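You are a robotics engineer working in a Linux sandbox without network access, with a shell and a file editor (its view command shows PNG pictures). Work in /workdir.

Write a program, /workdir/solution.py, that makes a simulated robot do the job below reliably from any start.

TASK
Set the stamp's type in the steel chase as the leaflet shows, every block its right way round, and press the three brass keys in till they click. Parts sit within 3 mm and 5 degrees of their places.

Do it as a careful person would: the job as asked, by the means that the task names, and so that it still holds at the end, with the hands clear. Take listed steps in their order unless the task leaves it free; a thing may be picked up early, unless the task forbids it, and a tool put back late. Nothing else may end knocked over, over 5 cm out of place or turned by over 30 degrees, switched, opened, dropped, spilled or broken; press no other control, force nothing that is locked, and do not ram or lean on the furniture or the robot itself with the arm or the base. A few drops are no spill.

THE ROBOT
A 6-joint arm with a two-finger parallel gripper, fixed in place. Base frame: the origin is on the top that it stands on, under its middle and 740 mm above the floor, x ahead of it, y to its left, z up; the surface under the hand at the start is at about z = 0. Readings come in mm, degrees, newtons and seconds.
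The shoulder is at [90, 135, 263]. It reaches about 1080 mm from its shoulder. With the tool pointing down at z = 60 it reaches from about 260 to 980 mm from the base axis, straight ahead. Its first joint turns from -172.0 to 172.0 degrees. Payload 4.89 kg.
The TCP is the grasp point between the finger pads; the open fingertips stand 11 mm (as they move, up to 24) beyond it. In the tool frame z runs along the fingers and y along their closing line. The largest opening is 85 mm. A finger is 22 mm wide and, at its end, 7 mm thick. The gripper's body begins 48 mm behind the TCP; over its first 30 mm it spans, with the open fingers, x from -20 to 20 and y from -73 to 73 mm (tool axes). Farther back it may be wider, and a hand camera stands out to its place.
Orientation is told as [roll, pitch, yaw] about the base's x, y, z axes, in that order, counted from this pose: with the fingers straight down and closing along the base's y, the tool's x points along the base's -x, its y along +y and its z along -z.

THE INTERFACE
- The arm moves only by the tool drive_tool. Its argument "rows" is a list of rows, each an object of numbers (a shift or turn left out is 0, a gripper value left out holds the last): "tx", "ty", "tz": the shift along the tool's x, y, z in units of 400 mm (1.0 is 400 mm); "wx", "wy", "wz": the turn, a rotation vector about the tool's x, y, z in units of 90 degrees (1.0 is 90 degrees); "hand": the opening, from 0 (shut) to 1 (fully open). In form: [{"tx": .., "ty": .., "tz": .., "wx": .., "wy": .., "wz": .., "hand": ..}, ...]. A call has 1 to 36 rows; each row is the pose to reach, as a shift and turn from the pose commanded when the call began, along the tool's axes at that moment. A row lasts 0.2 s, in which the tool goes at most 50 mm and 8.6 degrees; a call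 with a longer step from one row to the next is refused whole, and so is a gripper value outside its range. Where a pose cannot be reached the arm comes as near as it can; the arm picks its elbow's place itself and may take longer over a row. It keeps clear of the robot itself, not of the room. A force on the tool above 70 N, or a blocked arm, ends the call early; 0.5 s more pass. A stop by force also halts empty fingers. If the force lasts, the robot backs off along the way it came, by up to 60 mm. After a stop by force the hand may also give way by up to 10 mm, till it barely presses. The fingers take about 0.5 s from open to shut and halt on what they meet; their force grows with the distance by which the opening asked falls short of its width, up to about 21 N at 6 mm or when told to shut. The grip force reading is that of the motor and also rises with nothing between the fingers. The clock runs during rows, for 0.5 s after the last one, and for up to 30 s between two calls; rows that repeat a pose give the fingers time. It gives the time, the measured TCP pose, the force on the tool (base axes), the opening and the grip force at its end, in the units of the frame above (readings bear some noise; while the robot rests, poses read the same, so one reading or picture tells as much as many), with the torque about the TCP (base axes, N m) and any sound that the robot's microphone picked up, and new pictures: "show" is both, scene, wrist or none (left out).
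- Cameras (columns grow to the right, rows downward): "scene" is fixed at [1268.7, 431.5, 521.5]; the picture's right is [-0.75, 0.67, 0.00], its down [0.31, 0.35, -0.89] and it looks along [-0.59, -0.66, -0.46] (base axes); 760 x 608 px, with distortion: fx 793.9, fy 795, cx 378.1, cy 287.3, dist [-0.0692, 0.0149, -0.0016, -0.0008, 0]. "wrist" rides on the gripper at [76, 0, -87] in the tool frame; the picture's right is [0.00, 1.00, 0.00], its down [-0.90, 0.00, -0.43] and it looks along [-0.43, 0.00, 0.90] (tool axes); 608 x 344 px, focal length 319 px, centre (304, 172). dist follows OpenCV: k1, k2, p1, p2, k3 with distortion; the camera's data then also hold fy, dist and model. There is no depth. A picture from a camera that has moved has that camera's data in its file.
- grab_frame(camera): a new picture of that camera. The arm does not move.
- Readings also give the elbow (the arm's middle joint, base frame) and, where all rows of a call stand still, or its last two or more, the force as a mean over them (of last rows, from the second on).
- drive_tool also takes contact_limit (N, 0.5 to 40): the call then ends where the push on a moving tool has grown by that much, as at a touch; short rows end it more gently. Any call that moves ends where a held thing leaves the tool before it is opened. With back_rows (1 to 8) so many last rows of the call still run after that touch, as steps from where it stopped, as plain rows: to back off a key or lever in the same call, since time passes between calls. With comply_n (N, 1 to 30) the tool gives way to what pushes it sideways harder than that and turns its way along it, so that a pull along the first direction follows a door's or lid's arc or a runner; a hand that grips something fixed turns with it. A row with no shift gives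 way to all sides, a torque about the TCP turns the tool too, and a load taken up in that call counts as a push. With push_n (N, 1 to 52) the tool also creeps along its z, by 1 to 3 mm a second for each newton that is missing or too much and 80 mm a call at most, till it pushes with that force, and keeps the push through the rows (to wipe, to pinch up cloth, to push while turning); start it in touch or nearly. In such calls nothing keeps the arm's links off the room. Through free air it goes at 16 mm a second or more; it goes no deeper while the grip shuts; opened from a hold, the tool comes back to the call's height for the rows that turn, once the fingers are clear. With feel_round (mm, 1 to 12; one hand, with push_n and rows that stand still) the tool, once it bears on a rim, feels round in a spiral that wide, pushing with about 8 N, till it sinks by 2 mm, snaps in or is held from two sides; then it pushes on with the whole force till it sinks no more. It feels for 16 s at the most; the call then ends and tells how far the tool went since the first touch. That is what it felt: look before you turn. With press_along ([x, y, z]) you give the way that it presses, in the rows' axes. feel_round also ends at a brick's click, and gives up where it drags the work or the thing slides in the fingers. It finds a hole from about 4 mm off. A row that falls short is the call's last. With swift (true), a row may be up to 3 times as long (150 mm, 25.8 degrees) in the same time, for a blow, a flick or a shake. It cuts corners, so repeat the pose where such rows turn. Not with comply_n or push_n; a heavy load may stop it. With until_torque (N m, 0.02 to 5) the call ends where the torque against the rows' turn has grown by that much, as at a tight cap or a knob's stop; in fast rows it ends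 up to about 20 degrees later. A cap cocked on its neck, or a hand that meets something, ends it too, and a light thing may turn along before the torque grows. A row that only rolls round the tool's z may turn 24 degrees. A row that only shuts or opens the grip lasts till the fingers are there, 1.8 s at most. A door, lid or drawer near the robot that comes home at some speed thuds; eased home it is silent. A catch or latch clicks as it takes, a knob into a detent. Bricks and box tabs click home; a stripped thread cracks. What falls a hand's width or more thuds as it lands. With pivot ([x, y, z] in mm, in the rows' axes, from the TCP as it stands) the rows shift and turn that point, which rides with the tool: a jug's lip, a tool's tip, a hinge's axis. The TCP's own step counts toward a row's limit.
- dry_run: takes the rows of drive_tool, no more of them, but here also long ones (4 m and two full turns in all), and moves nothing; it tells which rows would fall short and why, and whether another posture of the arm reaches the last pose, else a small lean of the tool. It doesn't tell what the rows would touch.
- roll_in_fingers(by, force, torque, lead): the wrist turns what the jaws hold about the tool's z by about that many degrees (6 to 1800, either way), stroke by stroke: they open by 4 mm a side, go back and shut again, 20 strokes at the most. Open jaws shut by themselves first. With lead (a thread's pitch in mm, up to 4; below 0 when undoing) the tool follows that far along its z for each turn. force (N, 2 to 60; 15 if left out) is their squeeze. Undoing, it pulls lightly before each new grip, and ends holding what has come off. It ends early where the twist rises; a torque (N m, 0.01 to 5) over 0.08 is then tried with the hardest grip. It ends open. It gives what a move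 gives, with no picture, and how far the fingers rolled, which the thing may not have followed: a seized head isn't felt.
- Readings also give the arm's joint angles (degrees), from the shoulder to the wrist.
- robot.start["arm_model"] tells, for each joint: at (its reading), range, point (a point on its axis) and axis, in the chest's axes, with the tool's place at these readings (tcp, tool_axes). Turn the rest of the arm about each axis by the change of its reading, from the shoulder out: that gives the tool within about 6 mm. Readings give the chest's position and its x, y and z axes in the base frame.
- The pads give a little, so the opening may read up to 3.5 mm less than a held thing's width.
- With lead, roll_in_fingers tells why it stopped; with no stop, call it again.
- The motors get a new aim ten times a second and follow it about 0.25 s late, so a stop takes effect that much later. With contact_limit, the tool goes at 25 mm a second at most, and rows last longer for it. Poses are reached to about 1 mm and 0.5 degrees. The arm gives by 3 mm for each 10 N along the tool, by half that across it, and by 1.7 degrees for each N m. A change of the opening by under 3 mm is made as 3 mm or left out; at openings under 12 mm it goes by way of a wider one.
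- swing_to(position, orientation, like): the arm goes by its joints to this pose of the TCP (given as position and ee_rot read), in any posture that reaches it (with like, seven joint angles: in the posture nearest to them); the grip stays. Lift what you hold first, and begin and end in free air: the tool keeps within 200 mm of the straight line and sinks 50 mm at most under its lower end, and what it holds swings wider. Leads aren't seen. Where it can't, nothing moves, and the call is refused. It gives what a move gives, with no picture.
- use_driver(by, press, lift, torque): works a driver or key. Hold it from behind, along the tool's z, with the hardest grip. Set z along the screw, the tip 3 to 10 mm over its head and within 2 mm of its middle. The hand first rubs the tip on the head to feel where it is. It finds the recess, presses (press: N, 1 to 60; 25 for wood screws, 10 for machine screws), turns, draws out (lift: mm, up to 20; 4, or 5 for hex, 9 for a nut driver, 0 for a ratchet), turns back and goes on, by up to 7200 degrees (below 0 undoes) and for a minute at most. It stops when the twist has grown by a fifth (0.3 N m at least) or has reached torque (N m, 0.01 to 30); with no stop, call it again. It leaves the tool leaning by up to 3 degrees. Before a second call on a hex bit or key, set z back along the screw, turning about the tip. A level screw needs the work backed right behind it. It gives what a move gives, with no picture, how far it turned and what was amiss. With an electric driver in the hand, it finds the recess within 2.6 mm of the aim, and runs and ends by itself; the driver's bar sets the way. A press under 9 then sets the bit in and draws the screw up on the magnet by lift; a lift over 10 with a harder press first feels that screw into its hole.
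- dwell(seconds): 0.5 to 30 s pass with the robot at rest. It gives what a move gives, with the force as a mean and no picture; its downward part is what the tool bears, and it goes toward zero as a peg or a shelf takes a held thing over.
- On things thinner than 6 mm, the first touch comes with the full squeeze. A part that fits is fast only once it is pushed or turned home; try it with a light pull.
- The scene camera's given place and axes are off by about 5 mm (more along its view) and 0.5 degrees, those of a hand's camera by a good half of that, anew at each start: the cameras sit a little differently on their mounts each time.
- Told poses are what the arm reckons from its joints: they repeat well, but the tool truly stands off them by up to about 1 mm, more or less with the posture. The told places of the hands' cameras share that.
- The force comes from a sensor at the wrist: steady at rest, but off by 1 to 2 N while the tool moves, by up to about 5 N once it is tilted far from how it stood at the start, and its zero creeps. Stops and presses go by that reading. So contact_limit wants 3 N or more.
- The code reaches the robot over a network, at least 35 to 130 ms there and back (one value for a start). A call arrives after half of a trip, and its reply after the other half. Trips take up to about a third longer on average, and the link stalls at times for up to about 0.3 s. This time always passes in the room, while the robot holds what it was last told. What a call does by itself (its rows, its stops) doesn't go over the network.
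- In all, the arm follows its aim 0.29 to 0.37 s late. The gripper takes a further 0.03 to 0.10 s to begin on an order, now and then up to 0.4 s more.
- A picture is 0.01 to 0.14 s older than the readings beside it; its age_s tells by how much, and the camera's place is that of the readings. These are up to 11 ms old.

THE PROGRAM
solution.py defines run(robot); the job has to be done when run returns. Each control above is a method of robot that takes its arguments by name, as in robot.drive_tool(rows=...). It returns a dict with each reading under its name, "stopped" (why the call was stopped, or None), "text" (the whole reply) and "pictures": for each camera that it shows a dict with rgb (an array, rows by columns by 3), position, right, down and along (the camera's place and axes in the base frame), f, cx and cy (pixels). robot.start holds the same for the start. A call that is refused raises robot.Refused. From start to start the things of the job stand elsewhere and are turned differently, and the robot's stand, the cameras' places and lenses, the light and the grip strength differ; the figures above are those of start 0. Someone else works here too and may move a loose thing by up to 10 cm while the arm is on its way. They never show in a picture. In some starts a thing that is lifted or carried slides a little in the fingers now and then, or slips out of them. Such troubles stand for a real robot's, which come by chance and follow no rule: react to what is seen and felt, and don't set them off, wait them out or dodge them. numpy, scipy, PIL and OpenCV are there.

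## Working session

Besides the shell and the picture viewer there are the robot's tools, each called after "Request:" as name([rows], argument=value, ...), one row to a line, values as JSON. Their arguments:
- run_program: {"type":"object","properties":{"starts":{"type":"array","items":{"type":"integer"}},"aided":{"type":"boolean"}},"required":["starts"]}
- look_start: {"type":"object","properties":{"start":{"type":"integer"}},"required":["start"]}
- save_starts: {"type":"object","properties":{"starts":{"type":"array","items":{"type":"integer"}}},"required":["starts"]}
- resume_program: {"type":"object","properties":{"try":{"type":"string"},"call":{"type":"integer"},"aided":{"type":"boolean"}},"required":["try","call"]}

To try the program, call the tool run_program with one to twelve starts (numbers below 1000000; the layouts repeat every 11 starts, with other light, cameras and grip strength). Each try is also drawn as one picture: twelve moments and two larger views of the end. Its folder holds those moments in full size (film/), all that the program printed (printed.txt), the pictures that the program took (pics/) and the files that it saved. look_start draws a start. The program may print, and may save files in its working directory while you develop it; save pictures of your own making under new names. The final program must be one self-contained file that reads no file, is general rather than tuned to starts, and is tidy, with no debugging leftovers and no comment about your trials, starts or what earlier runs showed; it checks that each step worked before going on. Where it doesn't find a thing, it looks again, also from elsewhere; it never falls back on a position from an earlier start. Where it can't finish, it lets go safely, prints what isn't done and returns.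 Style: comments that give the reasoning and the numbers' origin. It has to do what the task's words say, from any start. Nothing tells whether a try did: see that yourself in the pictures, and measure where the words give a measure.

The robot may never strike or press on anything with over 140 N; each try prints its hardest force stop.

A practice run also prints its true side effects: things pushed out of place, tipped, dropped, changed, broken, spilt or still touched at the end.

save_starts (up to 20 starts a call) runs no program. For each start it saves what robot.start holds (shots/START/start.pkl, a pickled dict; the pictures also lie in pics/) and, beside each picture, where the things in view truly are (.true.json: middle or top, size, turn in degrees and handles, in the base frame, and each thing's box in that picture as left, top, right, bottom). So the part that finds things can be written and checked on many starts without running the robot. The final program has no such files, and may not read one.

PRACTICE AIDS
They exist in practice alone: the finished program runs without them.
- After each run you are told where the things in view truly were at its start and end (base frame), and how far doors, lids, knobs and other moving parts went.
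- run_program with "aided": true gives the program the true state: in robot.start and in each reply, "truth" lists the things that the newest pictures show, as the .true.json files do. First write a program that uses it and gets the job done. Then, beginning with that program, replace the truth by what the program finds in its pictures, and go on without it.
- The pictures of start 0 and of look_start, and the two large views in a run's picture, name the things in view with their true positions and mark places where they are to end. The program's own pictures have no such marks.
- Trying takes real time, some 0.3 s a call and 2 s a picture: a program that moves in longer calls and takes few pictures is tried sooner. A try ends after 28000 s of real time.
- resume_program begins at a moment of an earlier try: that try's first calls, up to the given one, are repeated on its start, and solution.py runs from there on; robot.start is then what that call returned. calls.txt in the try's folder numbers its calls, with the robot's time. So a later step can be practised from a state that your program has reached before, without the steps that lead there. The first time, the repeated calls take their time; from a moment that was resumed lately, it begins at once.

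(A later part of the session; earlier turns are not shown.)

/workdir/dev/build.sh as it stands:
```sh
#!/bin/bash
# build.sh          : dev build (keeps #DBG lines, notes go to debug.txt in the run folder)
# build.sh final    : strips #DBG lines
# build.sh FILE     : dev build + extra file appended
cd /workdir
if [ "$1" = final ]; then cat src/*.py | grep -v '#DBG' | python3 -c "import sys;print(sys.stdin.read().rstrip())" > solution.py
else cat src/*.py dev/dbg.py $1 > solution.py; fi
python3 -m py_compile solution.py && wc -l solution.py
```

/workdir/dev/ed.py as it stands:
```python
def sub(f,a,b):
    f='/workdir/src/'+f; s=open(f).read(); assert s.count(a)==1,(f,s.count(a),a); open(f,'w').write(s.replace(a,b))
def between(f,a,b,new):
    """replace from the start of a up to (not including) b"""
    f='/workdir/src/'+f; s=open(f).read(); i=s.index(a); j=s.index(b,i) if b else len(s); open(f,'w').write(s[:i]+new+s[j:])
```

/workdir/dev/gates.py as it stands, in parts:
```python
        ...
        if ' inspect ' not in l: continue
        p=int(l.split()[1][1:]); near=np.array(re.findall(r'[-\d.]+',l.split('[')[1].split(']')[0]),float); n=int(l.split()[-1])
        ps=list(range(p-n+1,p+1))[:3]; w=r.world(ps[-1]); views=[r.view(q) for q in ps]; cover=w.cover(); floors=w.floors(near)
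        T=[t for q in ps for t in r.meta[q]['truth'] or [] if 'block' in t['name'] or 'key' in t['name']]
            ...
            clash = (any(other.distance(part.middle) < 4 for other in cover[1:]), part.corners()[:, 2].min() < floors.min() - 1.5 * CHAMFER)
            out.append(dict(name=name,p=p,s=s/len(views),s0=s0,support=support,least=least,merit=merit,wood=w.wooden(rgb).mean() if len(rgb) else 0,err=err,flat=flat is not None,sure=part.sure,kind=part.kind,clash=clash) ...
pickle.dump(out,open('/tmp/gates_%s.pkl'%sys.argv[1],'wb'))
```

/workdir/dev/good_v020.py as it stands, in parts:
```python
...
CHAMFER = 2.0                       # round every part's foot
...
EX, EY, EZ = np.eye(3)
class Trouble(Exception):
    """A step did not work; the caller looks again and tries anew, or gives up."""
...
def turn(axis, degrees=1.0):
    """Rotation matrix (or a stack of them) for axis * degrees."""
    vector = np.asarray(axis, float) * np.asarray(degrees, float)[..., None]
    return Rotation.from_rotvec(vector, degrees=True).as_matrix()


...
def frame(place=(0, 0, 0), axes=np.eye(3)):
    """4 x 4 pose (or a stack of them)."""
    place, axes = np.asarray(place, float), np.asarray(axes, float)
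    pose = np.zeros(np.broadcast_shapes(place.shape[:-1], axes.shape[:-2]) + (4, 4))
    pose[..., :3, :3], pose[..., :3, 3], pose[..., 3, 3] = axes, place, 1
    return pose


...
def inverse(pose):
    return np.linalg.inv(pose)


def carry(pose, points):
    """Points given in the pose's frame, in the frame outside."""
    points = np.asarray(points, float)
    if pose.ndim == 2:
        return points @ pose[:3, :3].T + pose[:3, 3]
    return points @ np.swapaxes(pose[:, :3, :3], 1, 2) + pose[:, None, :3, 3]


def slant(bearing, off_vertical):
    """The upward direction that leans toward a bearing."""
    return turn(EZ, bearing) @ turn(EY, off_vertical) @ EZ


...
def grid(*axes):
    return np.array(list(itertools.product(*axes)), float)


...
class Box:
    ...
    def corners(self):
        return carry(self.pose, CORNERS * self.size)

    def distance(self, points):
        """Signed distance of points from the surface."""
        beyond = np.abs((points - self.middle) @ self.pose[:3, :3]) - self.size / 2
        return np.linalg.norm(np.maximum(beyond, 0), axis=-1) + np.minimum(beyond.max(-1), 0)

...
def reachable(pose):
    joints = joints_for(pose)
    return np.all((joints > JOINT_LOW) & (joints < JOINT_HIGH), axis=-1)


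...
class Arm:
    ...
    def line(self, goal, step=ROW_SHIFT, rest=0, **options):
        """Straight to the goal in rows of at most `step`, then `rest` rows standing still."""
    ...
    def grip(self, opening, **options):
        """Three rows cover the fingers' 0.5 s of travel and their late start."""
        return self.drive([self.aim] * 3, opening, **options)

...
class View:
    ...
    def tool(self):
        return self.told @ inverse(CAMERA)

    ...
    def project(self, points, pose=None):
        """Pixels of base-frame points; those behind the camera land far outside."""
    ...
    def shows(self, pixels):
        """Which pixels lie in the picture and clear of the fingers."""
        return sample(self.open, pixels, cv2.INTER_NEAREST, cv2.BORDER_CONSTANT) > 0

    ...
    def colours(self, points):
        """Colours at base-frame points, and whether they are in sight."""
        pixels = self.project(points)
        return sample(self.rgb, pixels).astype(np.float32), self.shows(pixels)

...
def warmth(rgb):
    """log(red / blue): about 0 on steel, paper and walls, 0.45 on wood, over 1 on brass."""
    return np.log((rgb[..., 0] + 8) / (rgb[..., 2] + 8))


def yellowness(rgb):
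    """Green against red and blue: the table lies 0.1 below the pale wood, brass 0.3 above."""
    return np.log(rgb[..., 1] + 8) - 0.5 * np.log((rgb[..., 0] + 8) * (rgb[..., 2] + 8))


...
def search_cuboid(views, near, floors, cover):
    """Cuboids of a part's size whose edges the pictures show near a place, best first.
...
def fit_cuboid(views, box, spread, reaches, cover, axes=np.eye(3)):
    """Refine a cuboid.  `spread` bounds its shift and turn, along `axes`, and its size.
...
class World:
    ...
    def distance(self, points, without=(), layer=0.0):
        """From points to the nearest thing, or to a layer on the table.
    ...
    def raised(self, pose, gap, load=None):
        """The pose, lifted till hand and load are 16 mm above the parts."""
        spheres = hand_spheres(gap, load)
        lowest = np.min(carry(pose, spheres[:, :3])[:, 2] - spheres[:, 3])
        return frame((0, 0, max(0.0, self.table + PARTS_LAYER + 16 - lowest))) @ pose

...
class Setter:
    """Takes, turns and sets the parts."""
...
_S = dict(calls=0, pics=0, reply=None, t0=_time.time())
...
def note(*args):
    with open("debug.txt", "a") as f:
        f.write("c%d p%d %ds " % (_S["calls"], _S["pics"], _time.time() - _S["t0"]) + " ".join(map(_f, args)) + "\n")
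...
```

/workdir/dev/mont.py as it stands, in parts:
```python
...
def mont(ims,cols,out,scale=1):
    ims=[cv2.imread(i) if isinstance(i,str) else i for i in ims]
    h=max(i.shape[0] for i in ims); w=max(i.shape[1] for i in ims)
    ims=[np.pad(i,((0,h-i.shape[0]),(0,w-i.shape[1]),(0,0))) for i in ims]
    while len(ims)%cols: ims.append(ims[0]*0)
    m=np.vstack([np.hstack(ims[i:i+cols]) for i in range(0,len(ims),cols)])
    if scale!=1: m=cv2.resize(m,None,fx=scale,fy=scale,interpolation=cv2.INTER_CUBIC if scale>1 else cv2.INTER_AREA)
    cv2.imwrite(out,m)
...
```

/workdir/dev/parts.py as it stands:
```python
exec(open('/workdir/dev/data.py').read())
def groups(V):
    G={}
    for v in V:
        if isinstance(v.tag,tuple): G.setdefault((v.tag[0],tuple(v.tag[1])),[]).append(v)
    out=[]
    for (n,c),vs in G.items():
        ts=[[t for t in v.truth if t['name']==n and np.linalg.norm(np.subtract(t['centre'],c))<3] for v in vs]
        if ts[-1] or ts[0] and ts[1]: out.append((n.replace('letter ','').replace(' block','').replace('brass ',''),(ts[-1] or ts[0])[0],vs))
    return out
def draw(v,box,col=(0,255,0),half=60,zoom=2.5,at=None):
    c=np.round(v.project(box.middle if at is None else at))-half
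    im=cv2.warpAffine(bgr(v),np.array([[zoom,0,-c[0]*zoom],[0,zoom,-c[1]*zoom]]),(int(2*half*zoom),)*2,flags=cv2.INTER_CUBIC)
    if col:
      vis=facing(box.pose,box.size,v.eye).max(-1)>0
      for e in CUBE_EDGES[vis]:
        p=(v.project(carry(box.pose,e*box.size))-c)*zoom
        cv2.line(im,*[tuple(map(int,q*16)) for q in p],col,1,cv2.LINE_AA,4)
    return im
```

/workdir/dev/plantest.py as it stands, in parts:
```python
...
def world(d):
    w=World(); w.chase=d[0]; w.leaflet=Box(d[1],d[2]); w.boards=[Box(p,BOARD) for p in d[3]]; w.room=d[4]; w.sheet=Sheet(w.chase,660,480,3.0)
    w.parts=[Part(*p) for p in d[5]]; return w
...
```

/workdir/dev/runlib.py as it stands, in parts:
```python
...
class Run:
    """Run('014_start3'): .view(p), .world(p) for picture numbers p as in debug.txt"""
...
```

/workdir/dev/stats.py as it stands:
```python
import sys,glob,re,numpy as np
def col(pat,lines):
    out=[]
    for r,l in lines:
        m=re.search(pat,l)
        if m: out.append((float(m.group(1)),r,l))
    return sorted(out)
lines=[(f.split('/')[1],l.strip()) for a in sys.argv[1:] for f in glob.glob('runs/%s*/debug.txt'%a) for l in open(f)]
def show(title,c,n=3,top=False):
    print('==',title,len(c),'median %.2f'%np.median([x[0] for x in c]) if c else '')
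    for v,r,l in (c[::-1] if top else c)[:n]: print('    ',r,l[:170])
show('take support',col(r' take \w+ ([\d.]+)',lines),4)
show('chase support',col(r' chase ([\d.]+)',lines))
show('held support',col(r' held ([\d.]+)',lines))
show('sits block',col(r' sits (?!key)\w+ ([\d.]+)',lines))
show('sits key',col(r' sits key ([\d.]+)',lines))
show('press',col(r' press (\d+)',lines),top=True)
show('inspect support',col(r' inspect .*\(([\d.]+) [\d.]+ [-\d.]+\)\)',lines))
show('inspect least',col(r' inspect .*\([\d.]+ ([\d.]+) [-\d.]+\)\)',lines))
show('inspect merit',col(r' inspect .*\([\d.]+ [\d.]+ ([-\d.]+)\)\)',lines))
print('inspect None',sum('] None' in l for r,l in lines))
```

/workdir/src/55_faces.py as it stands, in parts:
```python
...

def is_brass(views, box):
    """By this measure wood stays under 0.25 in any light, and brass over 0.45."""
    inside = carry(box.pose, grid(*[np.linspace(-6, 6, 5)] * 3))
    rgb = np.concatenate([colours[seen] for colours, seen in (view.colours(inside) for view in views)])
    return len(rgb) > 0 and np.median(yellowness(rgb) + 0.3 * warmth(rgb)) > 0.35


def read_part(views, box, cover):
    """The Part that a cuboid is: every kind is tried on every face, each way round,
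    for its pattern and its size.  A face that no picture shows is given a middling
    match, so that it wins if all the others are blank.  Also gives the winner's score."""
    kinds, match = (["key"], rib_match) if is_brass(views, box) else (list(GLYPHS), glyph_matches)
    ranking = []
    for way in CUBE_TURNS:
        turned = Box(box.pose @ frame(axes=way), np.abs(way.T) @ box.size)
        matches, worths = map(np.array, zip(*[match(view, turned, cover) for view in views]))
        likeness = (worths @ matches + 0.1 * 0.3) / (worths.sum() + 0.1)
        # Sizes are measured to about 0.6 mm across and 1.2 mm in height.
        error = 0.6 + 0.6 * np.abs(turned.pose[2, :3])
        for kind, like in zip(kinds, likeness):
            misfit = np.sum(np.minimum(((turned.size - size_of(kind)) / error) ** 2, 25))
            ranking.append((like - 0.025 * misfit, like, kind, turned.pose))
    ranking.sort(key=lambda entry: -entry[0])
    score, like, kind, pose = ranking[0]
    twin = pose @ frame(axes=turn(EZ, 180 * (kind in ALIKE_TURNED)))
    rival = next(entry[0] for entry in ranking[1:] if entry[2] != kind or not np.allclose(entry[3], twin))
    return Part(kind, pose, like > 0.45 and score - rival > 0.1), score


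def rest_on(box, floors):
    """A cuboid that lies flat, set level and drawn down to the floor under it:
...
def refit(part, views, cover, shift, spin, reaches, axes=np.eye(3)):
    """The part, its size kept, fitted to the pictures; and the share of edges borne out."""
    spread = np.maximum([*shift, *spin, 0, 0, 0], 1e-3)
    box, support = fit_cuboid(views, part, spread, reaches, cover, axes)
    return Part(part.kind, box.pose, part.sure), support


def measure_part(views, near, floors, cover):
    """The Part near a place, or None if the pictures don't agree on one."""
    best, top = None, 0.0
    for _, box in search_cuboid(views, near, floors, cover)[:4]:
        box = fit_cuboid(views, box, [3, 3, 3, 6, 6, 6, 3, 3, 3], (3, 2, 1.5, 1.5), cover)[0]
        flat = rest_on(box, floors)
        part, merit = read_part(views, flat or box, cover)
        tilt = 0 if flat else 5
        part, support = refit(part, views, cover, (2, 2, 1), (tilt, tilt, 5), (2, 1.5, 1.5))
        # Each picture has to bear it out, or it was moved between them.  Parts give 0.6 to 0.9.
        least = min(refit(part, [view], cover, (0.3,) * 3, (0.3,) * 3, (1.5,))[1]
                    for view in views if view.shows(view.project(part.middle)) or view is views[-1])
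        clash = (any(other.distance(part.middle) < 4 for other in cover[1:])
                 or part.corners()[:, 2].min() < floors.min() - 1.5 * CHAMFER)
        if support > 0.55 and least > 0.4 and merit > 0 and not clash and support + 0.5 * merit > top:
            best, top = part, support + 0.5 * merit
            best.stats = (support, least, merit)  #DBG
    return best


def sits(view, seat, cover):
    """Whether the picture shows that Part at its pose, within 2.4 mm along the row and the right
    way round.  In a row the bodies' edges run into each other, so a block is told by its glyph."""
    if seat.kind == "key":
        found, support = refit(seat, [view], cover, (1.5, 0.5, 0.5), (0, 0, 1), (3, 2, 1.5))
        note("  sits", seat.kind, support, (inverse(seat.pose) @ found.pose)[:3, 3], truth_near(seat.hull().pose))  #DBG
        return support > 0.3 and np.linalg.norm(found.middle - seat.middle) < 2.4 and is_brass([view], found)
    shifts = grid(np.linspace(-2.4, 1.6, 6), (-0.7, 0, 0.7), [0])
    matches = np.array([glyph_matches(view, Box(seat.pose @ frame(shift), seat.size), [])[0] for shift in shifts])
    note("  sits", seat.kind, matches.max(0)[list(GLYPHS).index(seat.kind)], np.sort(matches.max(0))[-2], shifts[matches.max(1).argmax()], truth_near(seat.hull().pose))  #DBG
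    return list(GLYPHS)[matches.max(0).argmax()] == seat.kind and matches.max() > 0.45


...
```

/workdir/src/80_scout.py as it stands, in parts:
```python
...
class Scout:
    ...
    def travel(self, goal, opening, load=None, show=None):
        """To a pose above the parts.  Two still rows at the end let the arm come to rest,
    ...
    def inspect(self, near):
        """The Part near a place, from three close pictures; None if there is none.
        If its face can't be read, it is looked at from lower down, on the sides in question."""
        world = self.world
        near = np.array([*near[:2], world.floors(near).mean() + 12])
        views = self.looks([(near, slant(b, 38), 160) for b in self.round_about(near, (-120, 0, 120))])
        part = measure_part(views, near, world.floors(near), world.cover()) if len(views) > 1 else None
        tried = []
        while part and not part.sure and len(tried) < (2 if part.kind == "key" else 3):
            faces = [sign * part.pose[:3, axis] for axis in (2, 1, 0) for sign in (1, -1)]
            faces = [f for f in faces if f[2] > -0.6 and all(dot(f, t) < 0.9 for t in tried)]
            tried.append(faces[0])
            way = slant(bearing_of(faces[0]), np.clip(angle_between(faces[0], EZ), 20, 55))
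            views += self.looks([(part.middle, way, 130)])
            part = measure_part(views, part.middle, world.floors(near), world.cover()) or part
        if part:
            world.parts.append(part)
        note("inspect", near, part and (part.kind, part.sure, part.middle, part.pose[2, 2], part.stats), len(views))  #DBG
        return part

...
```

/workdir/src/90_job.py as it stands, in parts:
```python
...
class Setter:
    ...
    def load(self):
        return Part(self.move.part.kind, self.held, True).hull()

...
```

```bash
cd /workdir && cat > /tmp/g.py <<'E'
import pickle,numpy as np,itertools
D=sum([pickle.load(open('/tmp/gates_%s.pkl'%k,'rb')) for k in 'ab'],[])
G={}
for d in D: G.setdefault((d['name'],d['p']),[]).append(d)
true=[max([d for d in g if d['err']<3.5],key=lambda d:d['support']+.5*d['merit']) for g in G.values() if any(d['err']<3.5 for d in g)]
false=[d for d in D if d['err']>8]
mid=[d for d in D if 3.5<=d['err']<=8]
print(len(true),len(false),len(mid))
for k in ('s','s0','support','least','merit','wood'):
    print(k,'true',np.round(np.percentile([d[k] for d in true],(0,0.5,2,5,50)),2),'false',np.round(np.percentile([d[k] for d in false],(50,90,95,99,100)),2))
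f=lambda d:' '.join('%s=%s'%(k,round(v,2) if isinstance(v,float) else v) for k,v in d.items())
print('lowest s');[print('  ',f(d)) for d in sorted(true,key=lambda d:d['s'])[:4]]
print('lowest wood');[print('  ',f(d)) for d in sorted(true,key=lambda d:d['wood'])[:2]]
print('false');[print('  ',f(d)) for d in sorted(false,key=lambda d:-d['support'])[:4]]
print('false');[print('  ',f(d)) for d in sorted(false,key=lambda d:-d['s'])[:3]]
print('mid');[print('  ',f(d)) for d in sorted(mid,key=lambda d:-d['support'])[:3]]
E
python3 /tmp/g.py | sed 's/np.False_/F/g;s/np.True_/T/g'
```

```text
249 125 62
s true [0.28 2.18 2.56 2.67 3.72] false [0.58 1.14 1.44 1.84 1.86]
s0 true [0.4  0.6  0.64 0.67 0.78] false [0.33 0.4  0.42 0.51 0.58]
support true [0.29 0.54 0.63 0.67 0.79] false [0.28 0.41 0.44 0.5  0.69]
least true [0.06 0.54 0.61 0.66 0.8 ] false [0.17 0.31 0.37 0.46 0.6 ]
merit true [0.17 0.23 0.28 0.32 0.72] false [0.02 0.24 0.26 0.29 0.29]
wood true [0.47 0.59 0.61 0.64 0.79] false [1. 1. 1. 1. 1.]
lowest s
   name=018_start6 p=56 s=0.28 s0=0.4 support=0.29 least=0.06 merit=0.22 wood=0.93 err=3.12 flat=True sure=False kind=moon clash=(False, F)
   name=019_start5 p=68 s=2.11 s0=0.72 support=0.68 least=0.71 merit=0.76 wood=0.8 err=1.05 flat=True sure=True kind=tree clash=(False, F)
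   name=018_start6 p=120 s=2.4 s0=0.64 support=0.72 least=0.67 merit=0.5 wood=0.99 err=0.58 flat=True sure=True kind=E clash=(False, F)
   name=020_start0 p=33 s=2.4 s0=0.72 support=0.69 least=0.67 merit=0.78 wood=0.77 err=1.41 flat=True sure=True kind=A clash=(False, F)
lowest wood
   name=019_start5 p=43 s=3.08 s0=0.68 support=0.66 least=0.77 merit=0.74 wood=0.47 err=1.65 flat=True sure=True kind=N clash=(False, F)
   name=019_start2 p=31 s=3.62 s0=0.77 support=0.72 least=0.69 merit=0.75 wood=0.59 err=1.07 flat=True sure=True kind=M clash=(False, F)
false
   name=018_start6 p=204 s=1.81 s0=0.58 support=0.69 least=0.6 merit=0.13 wood=0.03 err=29.71 flat=False sure=False kind=M clash=(False, T)
   name=020_start10 p=70 s=1.33 s0=0.52 support=0.5 least=0.41 merit=0.25 wood=0.02 err=81.33 flat=False sure=False kind=D clash=(False, F)
   name=018_start6 p=204 s=1.67 s0=0.48 support=0.49 least=0.47 merit=0.09 wood=0.01 err=29.84 flat=False sure=False kind=D clash=(False, F)
   name=018_start7 p=109 s=0.85 s0=0.32 support=0.47 least=0.43 merit=-0.09 wood=0.0 err=373.08 flat=False sure=False kind=E clash=(False, F)
false
   name=018_start6 p=204 s=1.86 s0=0.0 support=0.0 least=0.0 merit=0.12 wood=0.04 err=31.4 flat=True sure=False kind=M clash=(False, F)
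   name=018_start6 p=204 s=1.85 s0=0.0 support=0.0 least=0.0 merit=0.13 wood=0.05 err=32.62 flat=True sure=False kind=star clash=(False, F)
   name=018_start6 p=204 s=1.81 s0=0.58 support=0.69 least=0.6 merit=0.13 wood=0.03 err=29.71 flat=False sure=False kind=M clash=(False, T)
mid
   name=019_start1 p=35 s=3.02 s0=0.66 support=0.75 least=0.74 merit=-0.09 wood=0.81 err=3.92 flat=True sure=False kind=moon clash=(False, F)
   name=020_start10 p=87 s=2.86 s0=0.71 support=0.74 least=0.66 merit=-0.15 wood=0.79 err=4.41 flat=True sure=False kind=moon clash=(False, T)
   name=018_start6 p=29 s=2.36 s0=0.67 support=0.69 least=0.65 merit=-0.28 wood=0.83 err=4.11 flat=True sure=False kind=moon clash=(False, F)
```

```bash
cd /workdir && python3 - <<'E'
exec(open('dev/ed.py').read())
between('55_faces.py','def is_brass','def read_part','''def colours_of(views, box):
    """Samples of a part's colour, from the middle of its outline in all pictures."""
    inside = carry(box.pose, grid(*[np.linspace(-6, 6, 5)] * 3))
    return np.concatenate([colours[seen] for colours, seen in (view.colours(inside) for view in views)])


def is_brass(views, box):
    """By this measure wood stays under 0.25 in any light, and brass over 0.45."""
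    rgb = colours_of(views, box)
    return len(rgb) > 0 and np.median(yellowness(rgb) + 0.3 * warmth(rgb)) > 0.35


''')
between('55_faces.py','def measure_part','def sits','''def measure_part(views, near, world):
    """The Part near a place, or None if the pictures don't agree on one."""
    floors, cover, best, top = world.floors(near), world.cover(), None, 0.0
    for _, box in search_cuboid(views, near, floors, cover)[:4]:
        box = fit_cuboid(views, box, [3, 3, 3, 6, 6, 6, 3, 3, 3], (3, 2, 1.5, 1.5), cover)[0]
        flat = rest_on(box, floors)
        part, merit = read_part(views, flat or box, cover)
        tilt = 0 if flat else 5
        part, support = refit(part, views, cover, (2, 2, 1), (tilt, tilt, 5), (2, 1.5, 1.5))
        # Each picture has to bear it out, or it was moved between them.  Parts give 0.55 to 0.9
        # and chance edges on wood up to 0.45; corners of steel or paper are told by their colour.
        least = min(refit(part, [view], cover, (0.3,) * 3, (0.3,) * 3, (1.5,))[1]
                    for view in views if view.shows(view.project(part.middle)) or view is views[-1])
        wooden = world.wooden(colours_of(views, part))
        real = support > 0.48 and least > 0.38 and merit > 0 and wooden.sum() > 0.25 * len(wooden)
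        clash = (any(other.distance(part.middle) < 4 for other in cover[1:])
                 or part.corners()[:, 2].min() < floors.min() - 1.5 * CHAMFER)
        if real and not clash and support + 0.5 * merit > top:
            best, top = part, support + 0.5 * merit
            best.stats = (support, least, merit)  #DBG
    return best


''')
sub('80_scout.py','measure_part(views, near, world.floors(near), world.cover()) if','measure_part(views, near, world) if')
sub('80_scout.py','measure_part(views, part.middle, world.floors(near), world.cover()) or','measure_part(views, part.middle, world) or')
E
cat > dev/drop.py <<'E'


# ---- dev only: let parts go over the chase, to test the recovery
_carry = Setter.carry_to
def _carry2(self, tool, show=None):
    if "rng" not in _S: _S["rng"] = np.random.default_rng(int(abs(self.world.chase[:2, 3].sum()) * 1000))
    rng = _S["rng"]
    if rng.random() < 0.4:
        spot = carry(self.world.chase, (rng.uniform(-55, 55), rng.uniform(-60, 60), 0))
        goal = frame((*(spot - tool[:3, 3])[:2], 0)) @ frame(tool[:3, 3], turn(EZ, rng.uniform(-25, 25) * (rng.random() < 0.7)) @ tool[:3, :3])
        if reachable(goal):
            self.scout.travel(self.world.raised(goal, self.move.width, self.load), 0, self.load)
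            note("TEST DROP", self.move.part.kind, carry(inverse(self.world.chase), (self.arm.pose @ self.held)[:3, 3]))
            self.arm.line(frame(40 * slant(rng.uniform(0, 360), 90)) @ self.arm.aim, step=20, opening=40)
            self.arm.grip(0)
            raise Trouble("test drop")
    return _carry(self, tool, show)
Setter.carry_to = _carry2
E
dev/build.sh dev/drop.py
```

```text
2018 solution.py
```

Request:
run_program(starts=[13,15], aided=true)

```text
start 13: the program ran to its end; ended at 5627 s after 1468 calls; force stops 0; side effects: none; picture: runs/021_start13/film.png
truly, at the start (base frame, mm): letter h block middle [486.0, -706.0, 21.0], turned -128.0 degrees; letter a block middle [697.0, -792.0, 12.0], turned -130.0 degrees; letter n block middle [506.0, -812.0, 21.0], turned -49.0 degrees; letter d block middle [551.0, -677.0, 21.0], turned 130.0 degrees; letter m block middle [596.0, -812.0, 21.0], turned -133.0 degrees; letter a block middle [449.0, -769.0, 21.0], turned 29.0 degrees; letter d block middle [596.0, -722.0, 21.0], turned -39.0 degrees; letter e block middle [437.0, -923.0, 12.0], turned -21.0 degrees; star block middle [265.0, -471.0, 21.0], turned 128.0 degrees; moon block middle [234.0, -558.0, 21.0], turned -118.0 degrees; heart block middle [142.0, -377.0, 12.0], turned -33.0 degrees; tree block middle [206.0, -502.0, 21.0], turned 87.0 degrees; brass key middle [392.0, -393.0, 8.0], turned -126.0 degrees; brass key middle [337.0, -376.0, 8.0], turned -90.0 degrees; brass key middle [278.0, -398.0, 17.0], turned -136.0 degrees; ornament board middle [265.0, -471.0, 5.0], turned 134.0 degrees
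truly, at the end (base frame, mm): letter h block middle [365.0, -601.0, 20.0], turned -45.0 degrees; letter a block middle [414.0, -588.0, 20.0], turned 135.0 degrees; letter n block middle [395.0, -631.0, 20.0], turned -45.0 degrees; letter d block middle [409.0, -645.0, 20.0], turned 135.0 degrees; letter m block middle [397.0, -572.0, 20.0], turned 135.0 degrees; letter a block middle [380.0, -616.0, 20.0], turned 135.0 degrees; letter d block middle [429.0, -603.0, 20.0], turned 135.0 degrees; letter e block middle [441.0, -615.0, 20.0], turned 135.0 degrees; star block middle [428.0, -539.0, 20.0], turned 135.0 degrees; moon block middle [405.0, -548.0, 36.0], turned 134.0 degrees; heart block middle [142.0, -377.0, 12.0], turned -33.0 degrees; tree block middle [206.0, -502.0, 21.0], turned 87.0 degrees; brass key middle [392.0, -393.0, 8.0], turned -126.0 degrees; brass key middle [337.0, -376.0, 8.0], turned -90.0 degrees; brass key middle [278.0, -398.0, 17.0], turned -133.0 degrees; ornament board middle [265.0, -471.0, 5.0], turned 134.0 degrees
Row 2, M: test drop.
Row 2, M: test drop.
Row 2, M: the M is no longer where it was.
Row 2, M: test drop.
Row 2, M: test drop.
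Row 2, A: test drop.
Row 2, D: test drop.
Row 2, E: test drop.
Row 3, moon: test drop.
Row 3, moon: the D is not square in the fingers.
Row 3, moon: the D is not square in the fingers.
Row 3, moon: test drop.
Row 3, moon: it is not in sight.
Row 3, moon: it is not in sight.
Row 3, moon: it is not in sight.
Row 3, moon: it is not in sight.
Row 3, moon: it is not in sight.
Row 3, moon: it is not in sight.
Row 3, moon: it is not in sight.
Row 3, moon: it is not in sight.
Row 3, moon: it is not in sight.
Row 3, moon: it is not in sight.
Row 3, moon: it is not in sight.
Stopped: the moon could not be set.
Not done: key in row 1, key in row 2, moon in row 3, heart in row 3, tree in row 3, key in row 3, the click of row 1, the click of row 2, the click of row 3.

start 15: the program ran to its end; ended at 6305 s after 1570 calls; force stops 0; side effects: none; picture: runs/021_start15/film.png
truly, at the start (base frame, mm): letter h block middle [806.0, -81.0, 12.0], turned -103.0 degrees; letter a block middle [1014.0, 8.0, 21.0], turned -145.0 degrees; letter n block middle [951.0, -125.0, 21.0], turned -10.0 degrees; letter d block middle [868.0, 11.0, 21.0], turned 175.0 degrees; letter m block middle [996.0, -53.0, 21.0], turned -88.0 degrees; letter a block middle [709.0, -123.0, 12.0], turned -54.0 degrees; letter d block middle [932.0, 11.0, 21.0], turned 6.0 degrees; letter e block middle [1021.0, -187.0, 12.0], turned 152.0 degrees; star block middle [512.0, -53.0, 21.0], turned 174.0 degrees; moon block middle [662.0, -126.0, 12.0], turned -91.0 degrees; heart block middle [459.0, -130.0, 21.0], turned 7.0 degrees; tree block middle [602.0, -129.0, 21.0], turned 113.0 degrees; brass key middle [633.0, 11.0, 8.0], turned 75.0 degrees; brass key middle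 [544.0, 90.0, 8.0], turned 55.0 degrees; brass key middle [400.0, -1.0, 12.0], turned -172.0 degrees; ornament board middle [512.0, -53.0, 5.0], turned 180.0 degrees
truly, at the end (base frame, mm): letter h block middle [683.0, -67.0, 20.0], turned 0.0 degrees; letter a block middle [708.0, -23.0, 20.0], turned 180.0 degrees; letter n block middle [726.0, -67.0, 20.0], turned 0.0 degrees; letter d block middle [745.0, -67.0, 20.0], turned -180.0 degrees; letter m block middle [685.0, -23.0, 20.0], turned 180.0 degrees; letter a block middle [704.0, -67.0, 20.0], turned 180.0 degrees; letter d block middle [729.0, -23.0, 20.0], turned 180.0 degrees; letter e block middle [746.0, -23.0, 20.0], turned 180.0 degrees; star block middle [723.0, -68.0, 43.0], turned -166.0 degrees; moon block middle [662.0, -126.0, 12.0], turned -91.0 degrees; heart block middle [459.0, -130.0, 21.0], turned 7.0 degrees; tree block middle [602.0, -129.0, 21.0], turned 113.0 degrees; brass key middle [661.0, 169.0, 8.0], turned 90.0 degrees; brass key middle [544.0, 90.0, 8.0], turned 55.0 degrees; brass key middle [400.0, -1.0, 12.0], turned -172.0 degrees; letter board middle [932.0, -53.0, 5.0], turned 180.0 degrees
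Row 1, H: the part slipped out.
Row 1, H: test drop.
Row 2, E: test drop.
Row 3, star: test drop.
Row 3, star: the key is no longer where it was.
Row 3, star: it is not in sight.
Row 3, star: it is not in sight.
Row 3, star: it is not in sight.
Row 3, star: it is not in sight.
Row 3, star: it is not in sight.
Row 3, star: it is not in sight.
Row 3, star: it is not in sight.
Row 3, star: it is not in sight.
Row 3, star: it is not in sight.
Row 3, star: it is not in sight.
Row 3, star: it is not in sight.
Row 3, star: it is not in sight.
Row 3, star: it is not in sight.
Stopped: the star could not be set.
Not done: key in row 1, key in row 2, star in row 3, moon in row 3, heart in row 3, tree in row 3, key in row 3, the click of row 1, the click of row 2, the click of row 3.
```

```bash
cd /workdir; grep -v "  chase\|  held\|  down\|  slid\|  sits\|staged" runs/021_start13/debug.txt | awk '/TEST DROP/{f=1} f' | cut -c1-135 | awk '/not in sight/{exit} {print}' | grep -v "None 3" | head -70
```

```text
c161 p86 361s TEST DROP M [-42.3  18.   60.2]
c163 p86 363s TROUBLE M test drop
c168 p90 381s inspect [ 405.8 -658.7   26.6] (M True [ 440.4 -639.8   28.9] 1.00 (0.83 0.87 0.76)) 4
c168 p90 391s stage M skew 0 0 up 1.00 1.00 [ 529.  -432.1   10.3]
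c170 p91 401s take M 0.83 [-0.1 -0.4 -0.1] lean 0 24.00 34.00
c182 p94 422s inspect [ 528.9 -431.9   12.1] (M True [ 528.5 -432.    10.4] 1.00 (0.76 0.83 0.79)) 3
c184 p95 428s take M 0.85 [ 0.3 -0.1  0.1] lean 0 24.00 34.00
c189 p95 434s TEST DROP M [39.4 35.6 60.6]
c191 p95 436s TROUBLE M test drop
c196 p100 464s inspect [ 394.  -561.9   26.6] (M True [ 400.6 -573.6   28.6] -0.33 (0.75 0.82 0.42)) 5
c196 p100 473s stage M skew 0 0 up -0.33 0.00 [ 529.  -432.1   11.8]
c197 p101 482s take M 0.26 [-0.3  2.9  0. ] lean 20 25.00 35.00
c197 p101 482s TROUBLE M the M is no longer where it was
c200 p104 490s inspect [ 400.6 -573.6   26.6] (M True [ 406.5 -581.8   28.7] 0.08 (0.84 0.80 0.74)) 3
c200 p104 497s stage M skew 0 0 up 0.08 0.00 [ 529.  -432.1   12.3]
c201 p105 502s take M 0.89 [ 0.2 -0.2  0. ] lean 6 23.00 33.00
c213 p108 525s inspect [ 529.5 -431.3   12.1] (M True [ 529.5 -432.7   12.1] 0.00 (0.85 0.83 0.69)) 3
c213 p108 533s stage M skew 0 0 up 0.00 1.00 [ 529.  -432.1   10.3]
c215 p109 542s take M 0.94 [ 0.6 -0.   0. ] lean 45 24.00 34.00
c228 p112 567s inspect [ 529.5 -432.2   12.1] (M True [ 528.8 -432.    10.2] 1.00 (0.82 0.83 0.76)) 3
c229 p113 570s take M 0.91 [-0.  -0.1  0.1] lean 0 24.00 34.00
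c234 p113 575s TEST DROP M [28.4 -4.  60.9]
c236 p113 576s TROUBLE M test drop
c244 p121 596s inspect [ 402.3 -576.2   26.6] (M True [ 404.7 -577.6   22.9] 0.75 (0.74 0.71 0.76)) 3
c244 p121 602s stage M skew 0 0 up 0.75 1.00 [ 529.  -432.1   10.3]
c245 p122 606s take M 0.92 [-0.4 -0.8  0.1] lean 5 25.00 35.00
c257 p125 624s inspect [ 529.7 -432.1   12.1] (M True [ 529.7 -432.    10.2] 1.00 (0.81 0.82 0.79)) 3
c258 p126 626s take M 0.90 [0.  0.3 0.1] lean 0 24.00 34.00
c263 p126 631s TEST DROP M [-17.4   1.9  61.3]
c265 p126 632s TROUBLE M test drop
c273 p134 651s inspect [ 433.5 -610.1   26.6] (M True [ 435.5 -608.9   29.1] 1.00 (0.83 0.81 0.77)) 3
c273 p134 661s stage M skew 0 0 up 1.00 1.00 [ 529.  -432.1   10.3]
c274 p135 667s take M 0.88 [ 0.1  0.4 -0.1] lean 10 24.00 34.00
c286 p138 685s inspect [ 529.3 -432.9   12.1] (M True [ 528.9 -433.1   10.2] 1.00 (0.84 0.86 0.78)) 3
c287 p139 688s take M 0.93 [0.  0.1 0.1] lean 0 24.00 34.00
c300 p141 702s stage A skew 0 0 up -0.00 0.00 [ 529.  -432.1   11.8]
c303 p142 706s take A 0.92 [-0.1  0.1  0.1] lean 30 22.00 32.00
c315 p145 725s inspect [ 528.9 -431.8   12.3] (A True [ 528.7 -431.7   11.6] -0.00 (0.83 0.82 0.81)) 3
c315 p145 735s stage A skew 0 0 up -0.00 1.00 [ 529.  -432.1   10.3]
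c317 p146 742s take A 0.73 [ 0.3 -0.3  0. ] lean 45 22.00 32.00
c329 p149 761s inspect [ 529.3 -432.6   12.3] (A True [ 528.7 -432.7   10.1] 1.00 (0.89 0.88 0.86)) 3
c331 p150 766s take A 0.94 [-0.1 -0.2  0. ] lean 0 24.00 34.00
c337 p150 773s TEST DROP A [ 26.4 -32.1  60.9]
c339 p150 774s TROUBLE A test drop
c347 p158 795s inspect [ 431.5 -552.2   26.8] (A True [ 435.7 -550.3   22.8] 0.63 (0.89 0.87 0.81)) 3
c347 p158 801s stage A skew 0 0 up 0.63 1.00 [ 529.  -432.1   10.3]
c349 p159 809s take A 0.92 [0.1 0.  0. ] lean 15 22.00 32.00
c361 p162 832s inspect [ 529.9 -432.4   12.3] (A True [ 529.7 -432.5   10.1] 1.00 (0.85 0.82 0.85)) 3
c362 p163 835s take A 0.93 [ 0.2 -0.2  0.1] lean 0 24.00 34.00
c376 p166 855s take D 0.71 [-0.3  0.5 -0.1] lean 0 24.00 34.00
c382 p166 866s TEST DROP D [ 24.3 -19.2  59.6]
c384 p166 868s TROUBLE D test drop
c391 p172 908s inspect [ 456.6 -551.2   26.4] (D False [ 438.3 -549.5   23.9] -0.57 (0.84 0.85 0.42)) 6
c391 p172 915s stage D skew 0 0 up -0.57 0.00 [ 529.  -432.1   11.8]
c393 p173 924s take D 0.87 [ 0.  0. -0.] lean 5 19.00 29.00
c405 p176 943s inspect [ 529.  -432.4   11.9] (D True [ 528.5 -432.6   11.7] 0.00 (0.86 0.82 0.74)) 3
c405 p176 954s stage D skew 0 0 up 0.00 1.00 [ 529.  -432.1   10.3]
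c408 p177 963s take D 0.68 [ 0.  -0.1  0. ] lean 45 19.00 29.00
c420 p180 985s inspect [ 529.2 -432.5   11.9] (D True [ 528.9 -432.5   10.3] 1.00 (0.82 0.86 0.76)) 3
c421 p181 988s take D 0.88 [-0.   0.1  0.1] lean 0 24.00 34.00
c433 p183 1007s stage E skew -12 -14 up 1.00 1.00 [ 529.  -432.1   10.3]
c436 p184 1012s take E 0.91 [0.  0.2 0.1] lean 20 24.00 41.57
c448 p187 1032s inspect [ 529.2 -432.5   11.9] (E True [ 529.1 -434.4    9.8] 1.00 (0.76 0.70 0.67)) 3
c450 p188 1036s take E 0.92 [-0.1 -0.2  0.1] lean 0 24.00 34.00
c455 p188 1041s TEST DROP E [-20.4 -15.6  60.9]
c457 p188 1042s TROUBLE E test drop
c461 p192 1058s inspect [ 488.6 -602.7   26.4] (E True [ 469.5 -582.5   19.6] 0.00 (0.79 0.83 0.60)) 4
c461 p192 1065s stage E skew 0 0 up 0.00 1.00 [ 529.  -432.1   10.3]
c462 p193 1071s take E 0.93 [0.1 0.  0. ] lean 30 16.00 26.00
c474 p196 1094s inspect [ 528.8 -431.1   11.9] (E True [ 528.6 -431.7   10.5] 1.00 (0.82 0.77 0.77)) 3
```

```bash
cd /workdir && grep -v "  chase\|  held\|  down\|  slid\|  sits\|staged" runs/021_start15/debug.txt | awk '/TEST DROP star/{f=1} f' | cut -c1-135 | awk '/not in sight/{exit} {print}' | head -24
```

```text
c375 p173 809s TEST DROP star [31.6 49.2 61.3]
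c377 p173 811s TROUBLE star test drop
c380 p176 820s inspect [659.9 -97.7  26.3] None 3
c385 p181 834s inspect [ 829.9 -142.4   16.3] None 3
c388 p184 846s inspect [419.8  31.4  16.3] None 3
c393 p189 869s inspect [621.8 -12.5  16.3] (key False [635.7   6.9  21.2] -0.93 (0.52 0.45 0.06)) 5
c396 p192 879s inspect [419.8 -28.6  16.3] None 3
c412 p208 919s inspect [ 835.9 -144.4   16.3] None 3
c415 p211 932s inspect [ 415.9 -142.7   16.3] None 3
c419 p214 946s inspect [1027.9 -146.3   16.3] None 3
c422 p217 958s inspect [609.8  41.5  16.3] None 3
c425 p220 970s inspect [415.8  39.3  16.3] None 3
c428 p223 983s inspect [833.8  39.6  16.3] None 3
c431 p226 995s inspect [1027.8   41.7   16.3] None 3
c434 p229 1006s inspect [1025.8    3.7   16.3] None 3
c456 p249 1046s inspect [1029.9 -150.3   16.3] None 3
c459 p252 1058s inspect [ 833.9 -144.4   16.3] None 3
c462 p255 1073s inspect [413.8  41.3  16.3] None 3
c465 p258 1087s inspect [1029.8   41.7   16.3] None 3
c468 p261 1103s inspect [ 417.9 -144.7   16.3] None 3
c471 p264 1116s inspect [607.8  39.5  16.3] None 3
c474 p267 1130s inspect [835.8  39.6  16.3] None 3
c477 p270 1144s inspect [1025.8    1.7   16.3] None 3
c477 p270 1152s stage key skew 0 0 up -0.93 0.00 [661.8 169.2  11.6]
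```

```bash
cd /workdir && grep -v "  chase\|  held\|  down\|  slid\|staged" runs/021_start13/debug.txt | awk '/TEST DROP moon/{f=1} f' | cut -c1-150 | awk '/not in sight/{exit} {print}' | awk '!/None 3/ || ++n<4' | head -40; cat > /tmp/v.py <<'E'
exec(open('/workdir/dev/runlib.py').read())
r=Run('021_start15')
ims=[r.files[p] for p in (174,175,176,187,188,189)]
mont(ims,3,'/workdir/v/a.png',0.8)
E
python3 /tmp/v.py
```

```text
c513 p203 1153s TEST DROP moon [  9.3 -44.4  62. ]
c515 p203 1154s TROUBLE moon test drop
c522 p209 1190s inspect [ 408.9 -551.3   26.5] (D False [ 399.5 -571.4   40.4] -0.19 (0.50 0.43 0.00)) 6
c522 p209 1206s stage D skew 0 0 up -0.19 1.00 [ 529.  -432.1   10.3]
c524 p210 1219s take D 0.49 [-0.  -1.4  0. ] lean 46 19.00 29.00
c529 p210 1223s TROUBLE moon the D is not square in the fingers
c536 p216 1254s inspect [ 399.7 -572.9   26.5] (D False [ 402.6 -571.1   42.9] -0.32 (0.54 0.43 0.26)) 6
c536 p216 1263s stage D skew 0 0 up -0.32 0.00 [ 529.  -432.1   11.8]
c537 p217 1273s take D 0.52 [ 0.3 -1.3  0. ] lean 10 19.00 29.00
c542 p217 1278s TROUBLE moon the D is not square in the fingers
c545 p220 1287s inspect [ 403.4 -572.    26.5] None 3
c550 p225 1301s inspect [ 268.9 -605.1   16.5] None 3
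c553 p228 1312s inspect [ 412.4 -758.7   16.5] None 3
c569 p244 1356s inspect [ 448.4 -563.4   26.5] (moon True [ 448.9 -561.1   18.5] 1.00 (0.91 0.93 0.71)) 3
c569 p244 1359s stage moon skew 0 0 up 1.00 1.00 [ 529.  -432.1   10.3]
c570 p245 1364s take moon 0.98 [-0.2  0.3  0. ] lean 0 24.00 34.00
c582 p248 1386s inspect [ 528.6 -431.9   12. ] (moon True [ 528.8 -432.4   10.2] 1.00 (0.80 0.86 0.67)) 3
c583 p249 1389s take moon 0.93 [ 0.2 -0.1 -0. ] lean 0 24.00 34.00
c588 p249 1395s TEST DROP moon [ 41.3 -36.5  60.6]
c590 p249 1397s TROUBLE moon test drop
```

View /workdir/v/a.png

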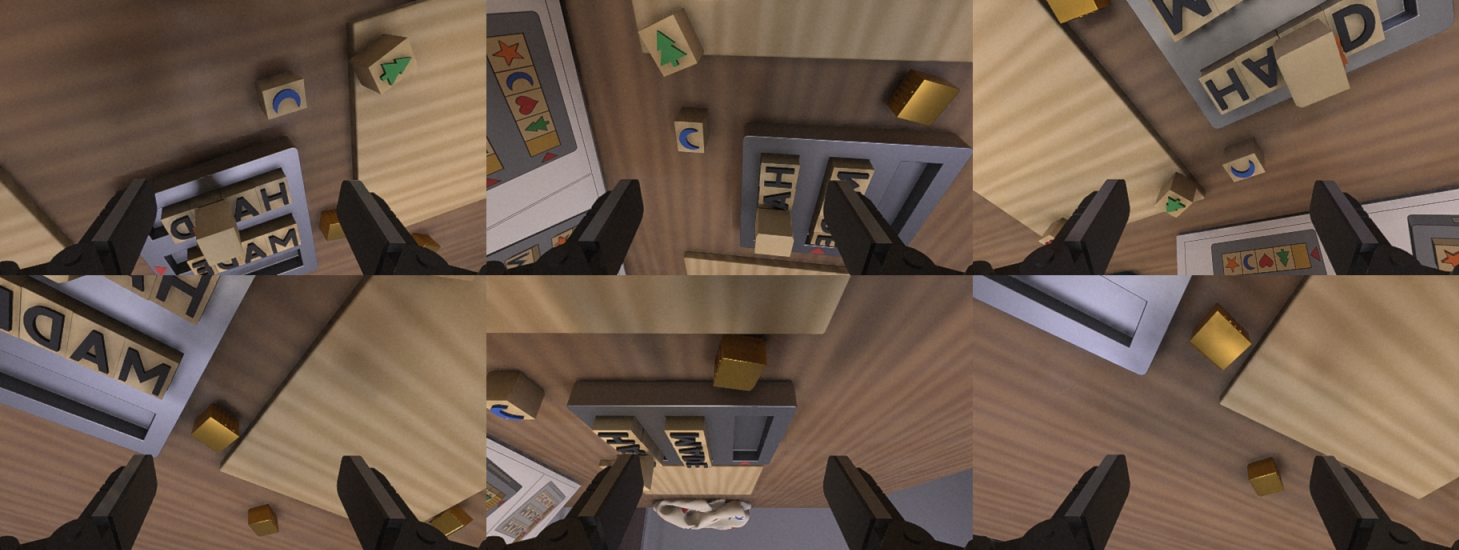

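```bash
cd /workdir && sed -i "s/        p=int(l.split()\[1\]\[1:\]); near/        if int(l.split()[1][1:])>330: break\n        p=int(l.split()[1][1:]); near/" dev/gates.py && sed -i "s/out.append(dict(name=name,p=p,/out.append(dict(name=name,p=p,z=part.middle[2],onchase=bool(w.chase_box.covers(part.middle,10)),/" dev/gates.py && (OMP_NUM_THREADS=1 python3 dev/gates.py c 021_start13 & OMP_NUM_THREADS=1 python3 dev/gates.py d 021_start15; wait); sed -i "s/for k in 'ab'/for k in 'cd'/; s/false=\[d for d in D if d\['err'\]>8\]/false=[d for d in D if d['err']>8 and d['wood']>.25 and not any(d['clash'])]/" /tmp/g.py; python3 /tmp/g.py | sed 's/np.False_/F/g;s/np.True_/T/g;s/name=021_//'
```

```text
64 192 12
s true [1.99 2.07 2.3  2.55 3.65] false [0.52 2.   2.16 2.31 2.43]
s0 true [0.59 0.61 0.66 0.67 0.81] false [0.34 0.47 0.52 0.59 0.63]
support true [0.49 0.52 0.58 0.68 0.81] false [0.33 0.44 0.45 0.5  0.51]
least true [0.44 0.48 0.56 0.64 0.8 ] false [0.2  0.34 0.38 0.42 0.45]
merit true [0.22 0.23 0.26 0.29 0.75] false [0.08 0.25 0.27 0.29 0.29]
wood true [0.56 0.58 0.61 0.65 0.78] false [1. 1. 1. 1. 1.]
lowest s
   start15 p=48 z=19.23 onchase=False s=1.99 s0=0.72 support=0.82 least=0.8 merit=0.66 wood=0.8 err=0.8 flat=True sure=True kind=star clash=(False, F)
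   start15 p=75 z=10.26 onchase=False s=2.23 s0=0.59 support=0.49 least=0.44 merit=0.22 wood=1.0 err=2.43 flat=True sure=False kind=star clash=(False, F)
   start13 p=23 z=18.75 onchase=False s=2.5 s0=0.83 support=0.8 least=0.76 merit=0.86 wood=0.77 err=1.3 flat=True sure=True kind=A clash=(False, F)
   start15 p=165 z=22.67 onchase=True s=2.55 s0=0.65 support=0.57 least=0.55 merit=0.24 wood=0.89 err=3.43 flat=False sure=False kind=N clash=(False, F)
lowest wood
   start15 p=30 z=18.53 onchase=False s=3.5 s0=0.8 support=0.75 least=0.72 merit=0.75 wood=0.56 err=1.5 flat=True sure=True kind=M clash=(False, F)
   start13 p=32 z=19.09 onchase=False s=4.2 s0=0.81 support=0.75 least=0.74 merit=0.73 wood=0.61 err=1.0 flat=True sure=True kind=M clash=(False, F)
false
   start15 p=113 z=47.82 onchase=True s=1.36 s0=0.44 support=0.51 least=0.21 merit=-0.08 wood=0.31 err=36.14 flat=False sure=False kind=E clash=(False, F)
   start15 p=165 z=18.79 onchase=True s=1.83 s0=0.53 support=0.5 least=0.3 merit=0.17 wood=0.81 err=8.46 flat=True sure=False kind=A clash=(False, F)
   start13 p=220 z=40.54 onchase=True s=2.25 s0=0.43 support=0.5 least=0.16 merit=-0.11 wood=0.44 err=21.1 flat=False sure=False kind=moon clash=(False, F)
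   start15 p=75 z=23.09 onchase=False s=1.53 s0=0.47 support=0.5 least=0.26 merit=-0.07 wood=1.0 err=15.0 flat=False sure=False kind=M clash=(False, F)
false
   start13 p=90 z=39.1 onchase=True s=2.43 s0=0.55 support=0.42 least=0.42 merit=0.05 wood=0.43 err=19.67 flat=True sure=False kind=E clash=(False, F)
   start13 p=209 z=42.25 onchase=True s=2.33 s0=0.44 support=0.44 least=0.4 merit=0.13 wood=0.46 err=21.53 flat=False sure=False kind=H clash=(False, F)
   start13 p=220 z=43.49 onchase=True s=2.3 s0=0.51 support=0.45 least=0.43 merit=0.22 wood=0.44 err=23.99 flat=False sure=False kind=H clash=(False, F)
mid
   start13 p=62 z=17.64 onchase=False s=2.73 s0=0.67 support=0.68 least=0.66 merit=-0.19 wood=0.8 err=4.22 flat=True sure=False kind=moon clash=(False, F)
   start15 p=165 z=22.92 onchase=True s=2.77 s0=0.66 support=0.65 least=0.54 merit=0.28 wood=0.84 err=4.15 flat=False sure=False kind=star clash=(False, F)
   start15 p=51 z=17.88 onchase=False s=2.07 s0=0.61 support=0.55 least=0.44 merit=-0.07 wood=0.81 err=3.92 flat=True sure=False kind=D clash=(False, F)
```

```bash
cd /workdir && sed -i "s/out.append(dict(name=name,p=p,/out.append(dict(pose=part.pose,ps=ps,name=name,p=p,/; s/ps=list(range(p-n+1,p+1))\[:3\]; w=r.world(ps\[-1\]);/ps=list(range(p-n+1,p+1)); ps=ps if name>'021' else ps[:3]; w=r.world(ps[-1]);/" dev/gates.py && (OMP_NUM_THREADS=1 python3 dev/gates.py c 021_start13 018 & OMP_NUM_THREADS=1 python3 dev/gates.py d 021_start15 020_start10 019_start5; wait); ls -la /tmp/gates*
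```

```text
-rw-r--r-- 1 agent agent 110442 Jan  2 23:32 /tmp/gates_a.pkl
-rw-r--r-- 1 agent agent  94777 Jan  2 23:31 /tmp/gates_b.pkl
-rw-r--r-- 1 agent agent 209273 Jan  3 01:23 /tmp/gates_c.pkl
-rw-r--r-- 1 agent agent 195876 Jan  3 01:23 /tmp/gates_d.pkl
```

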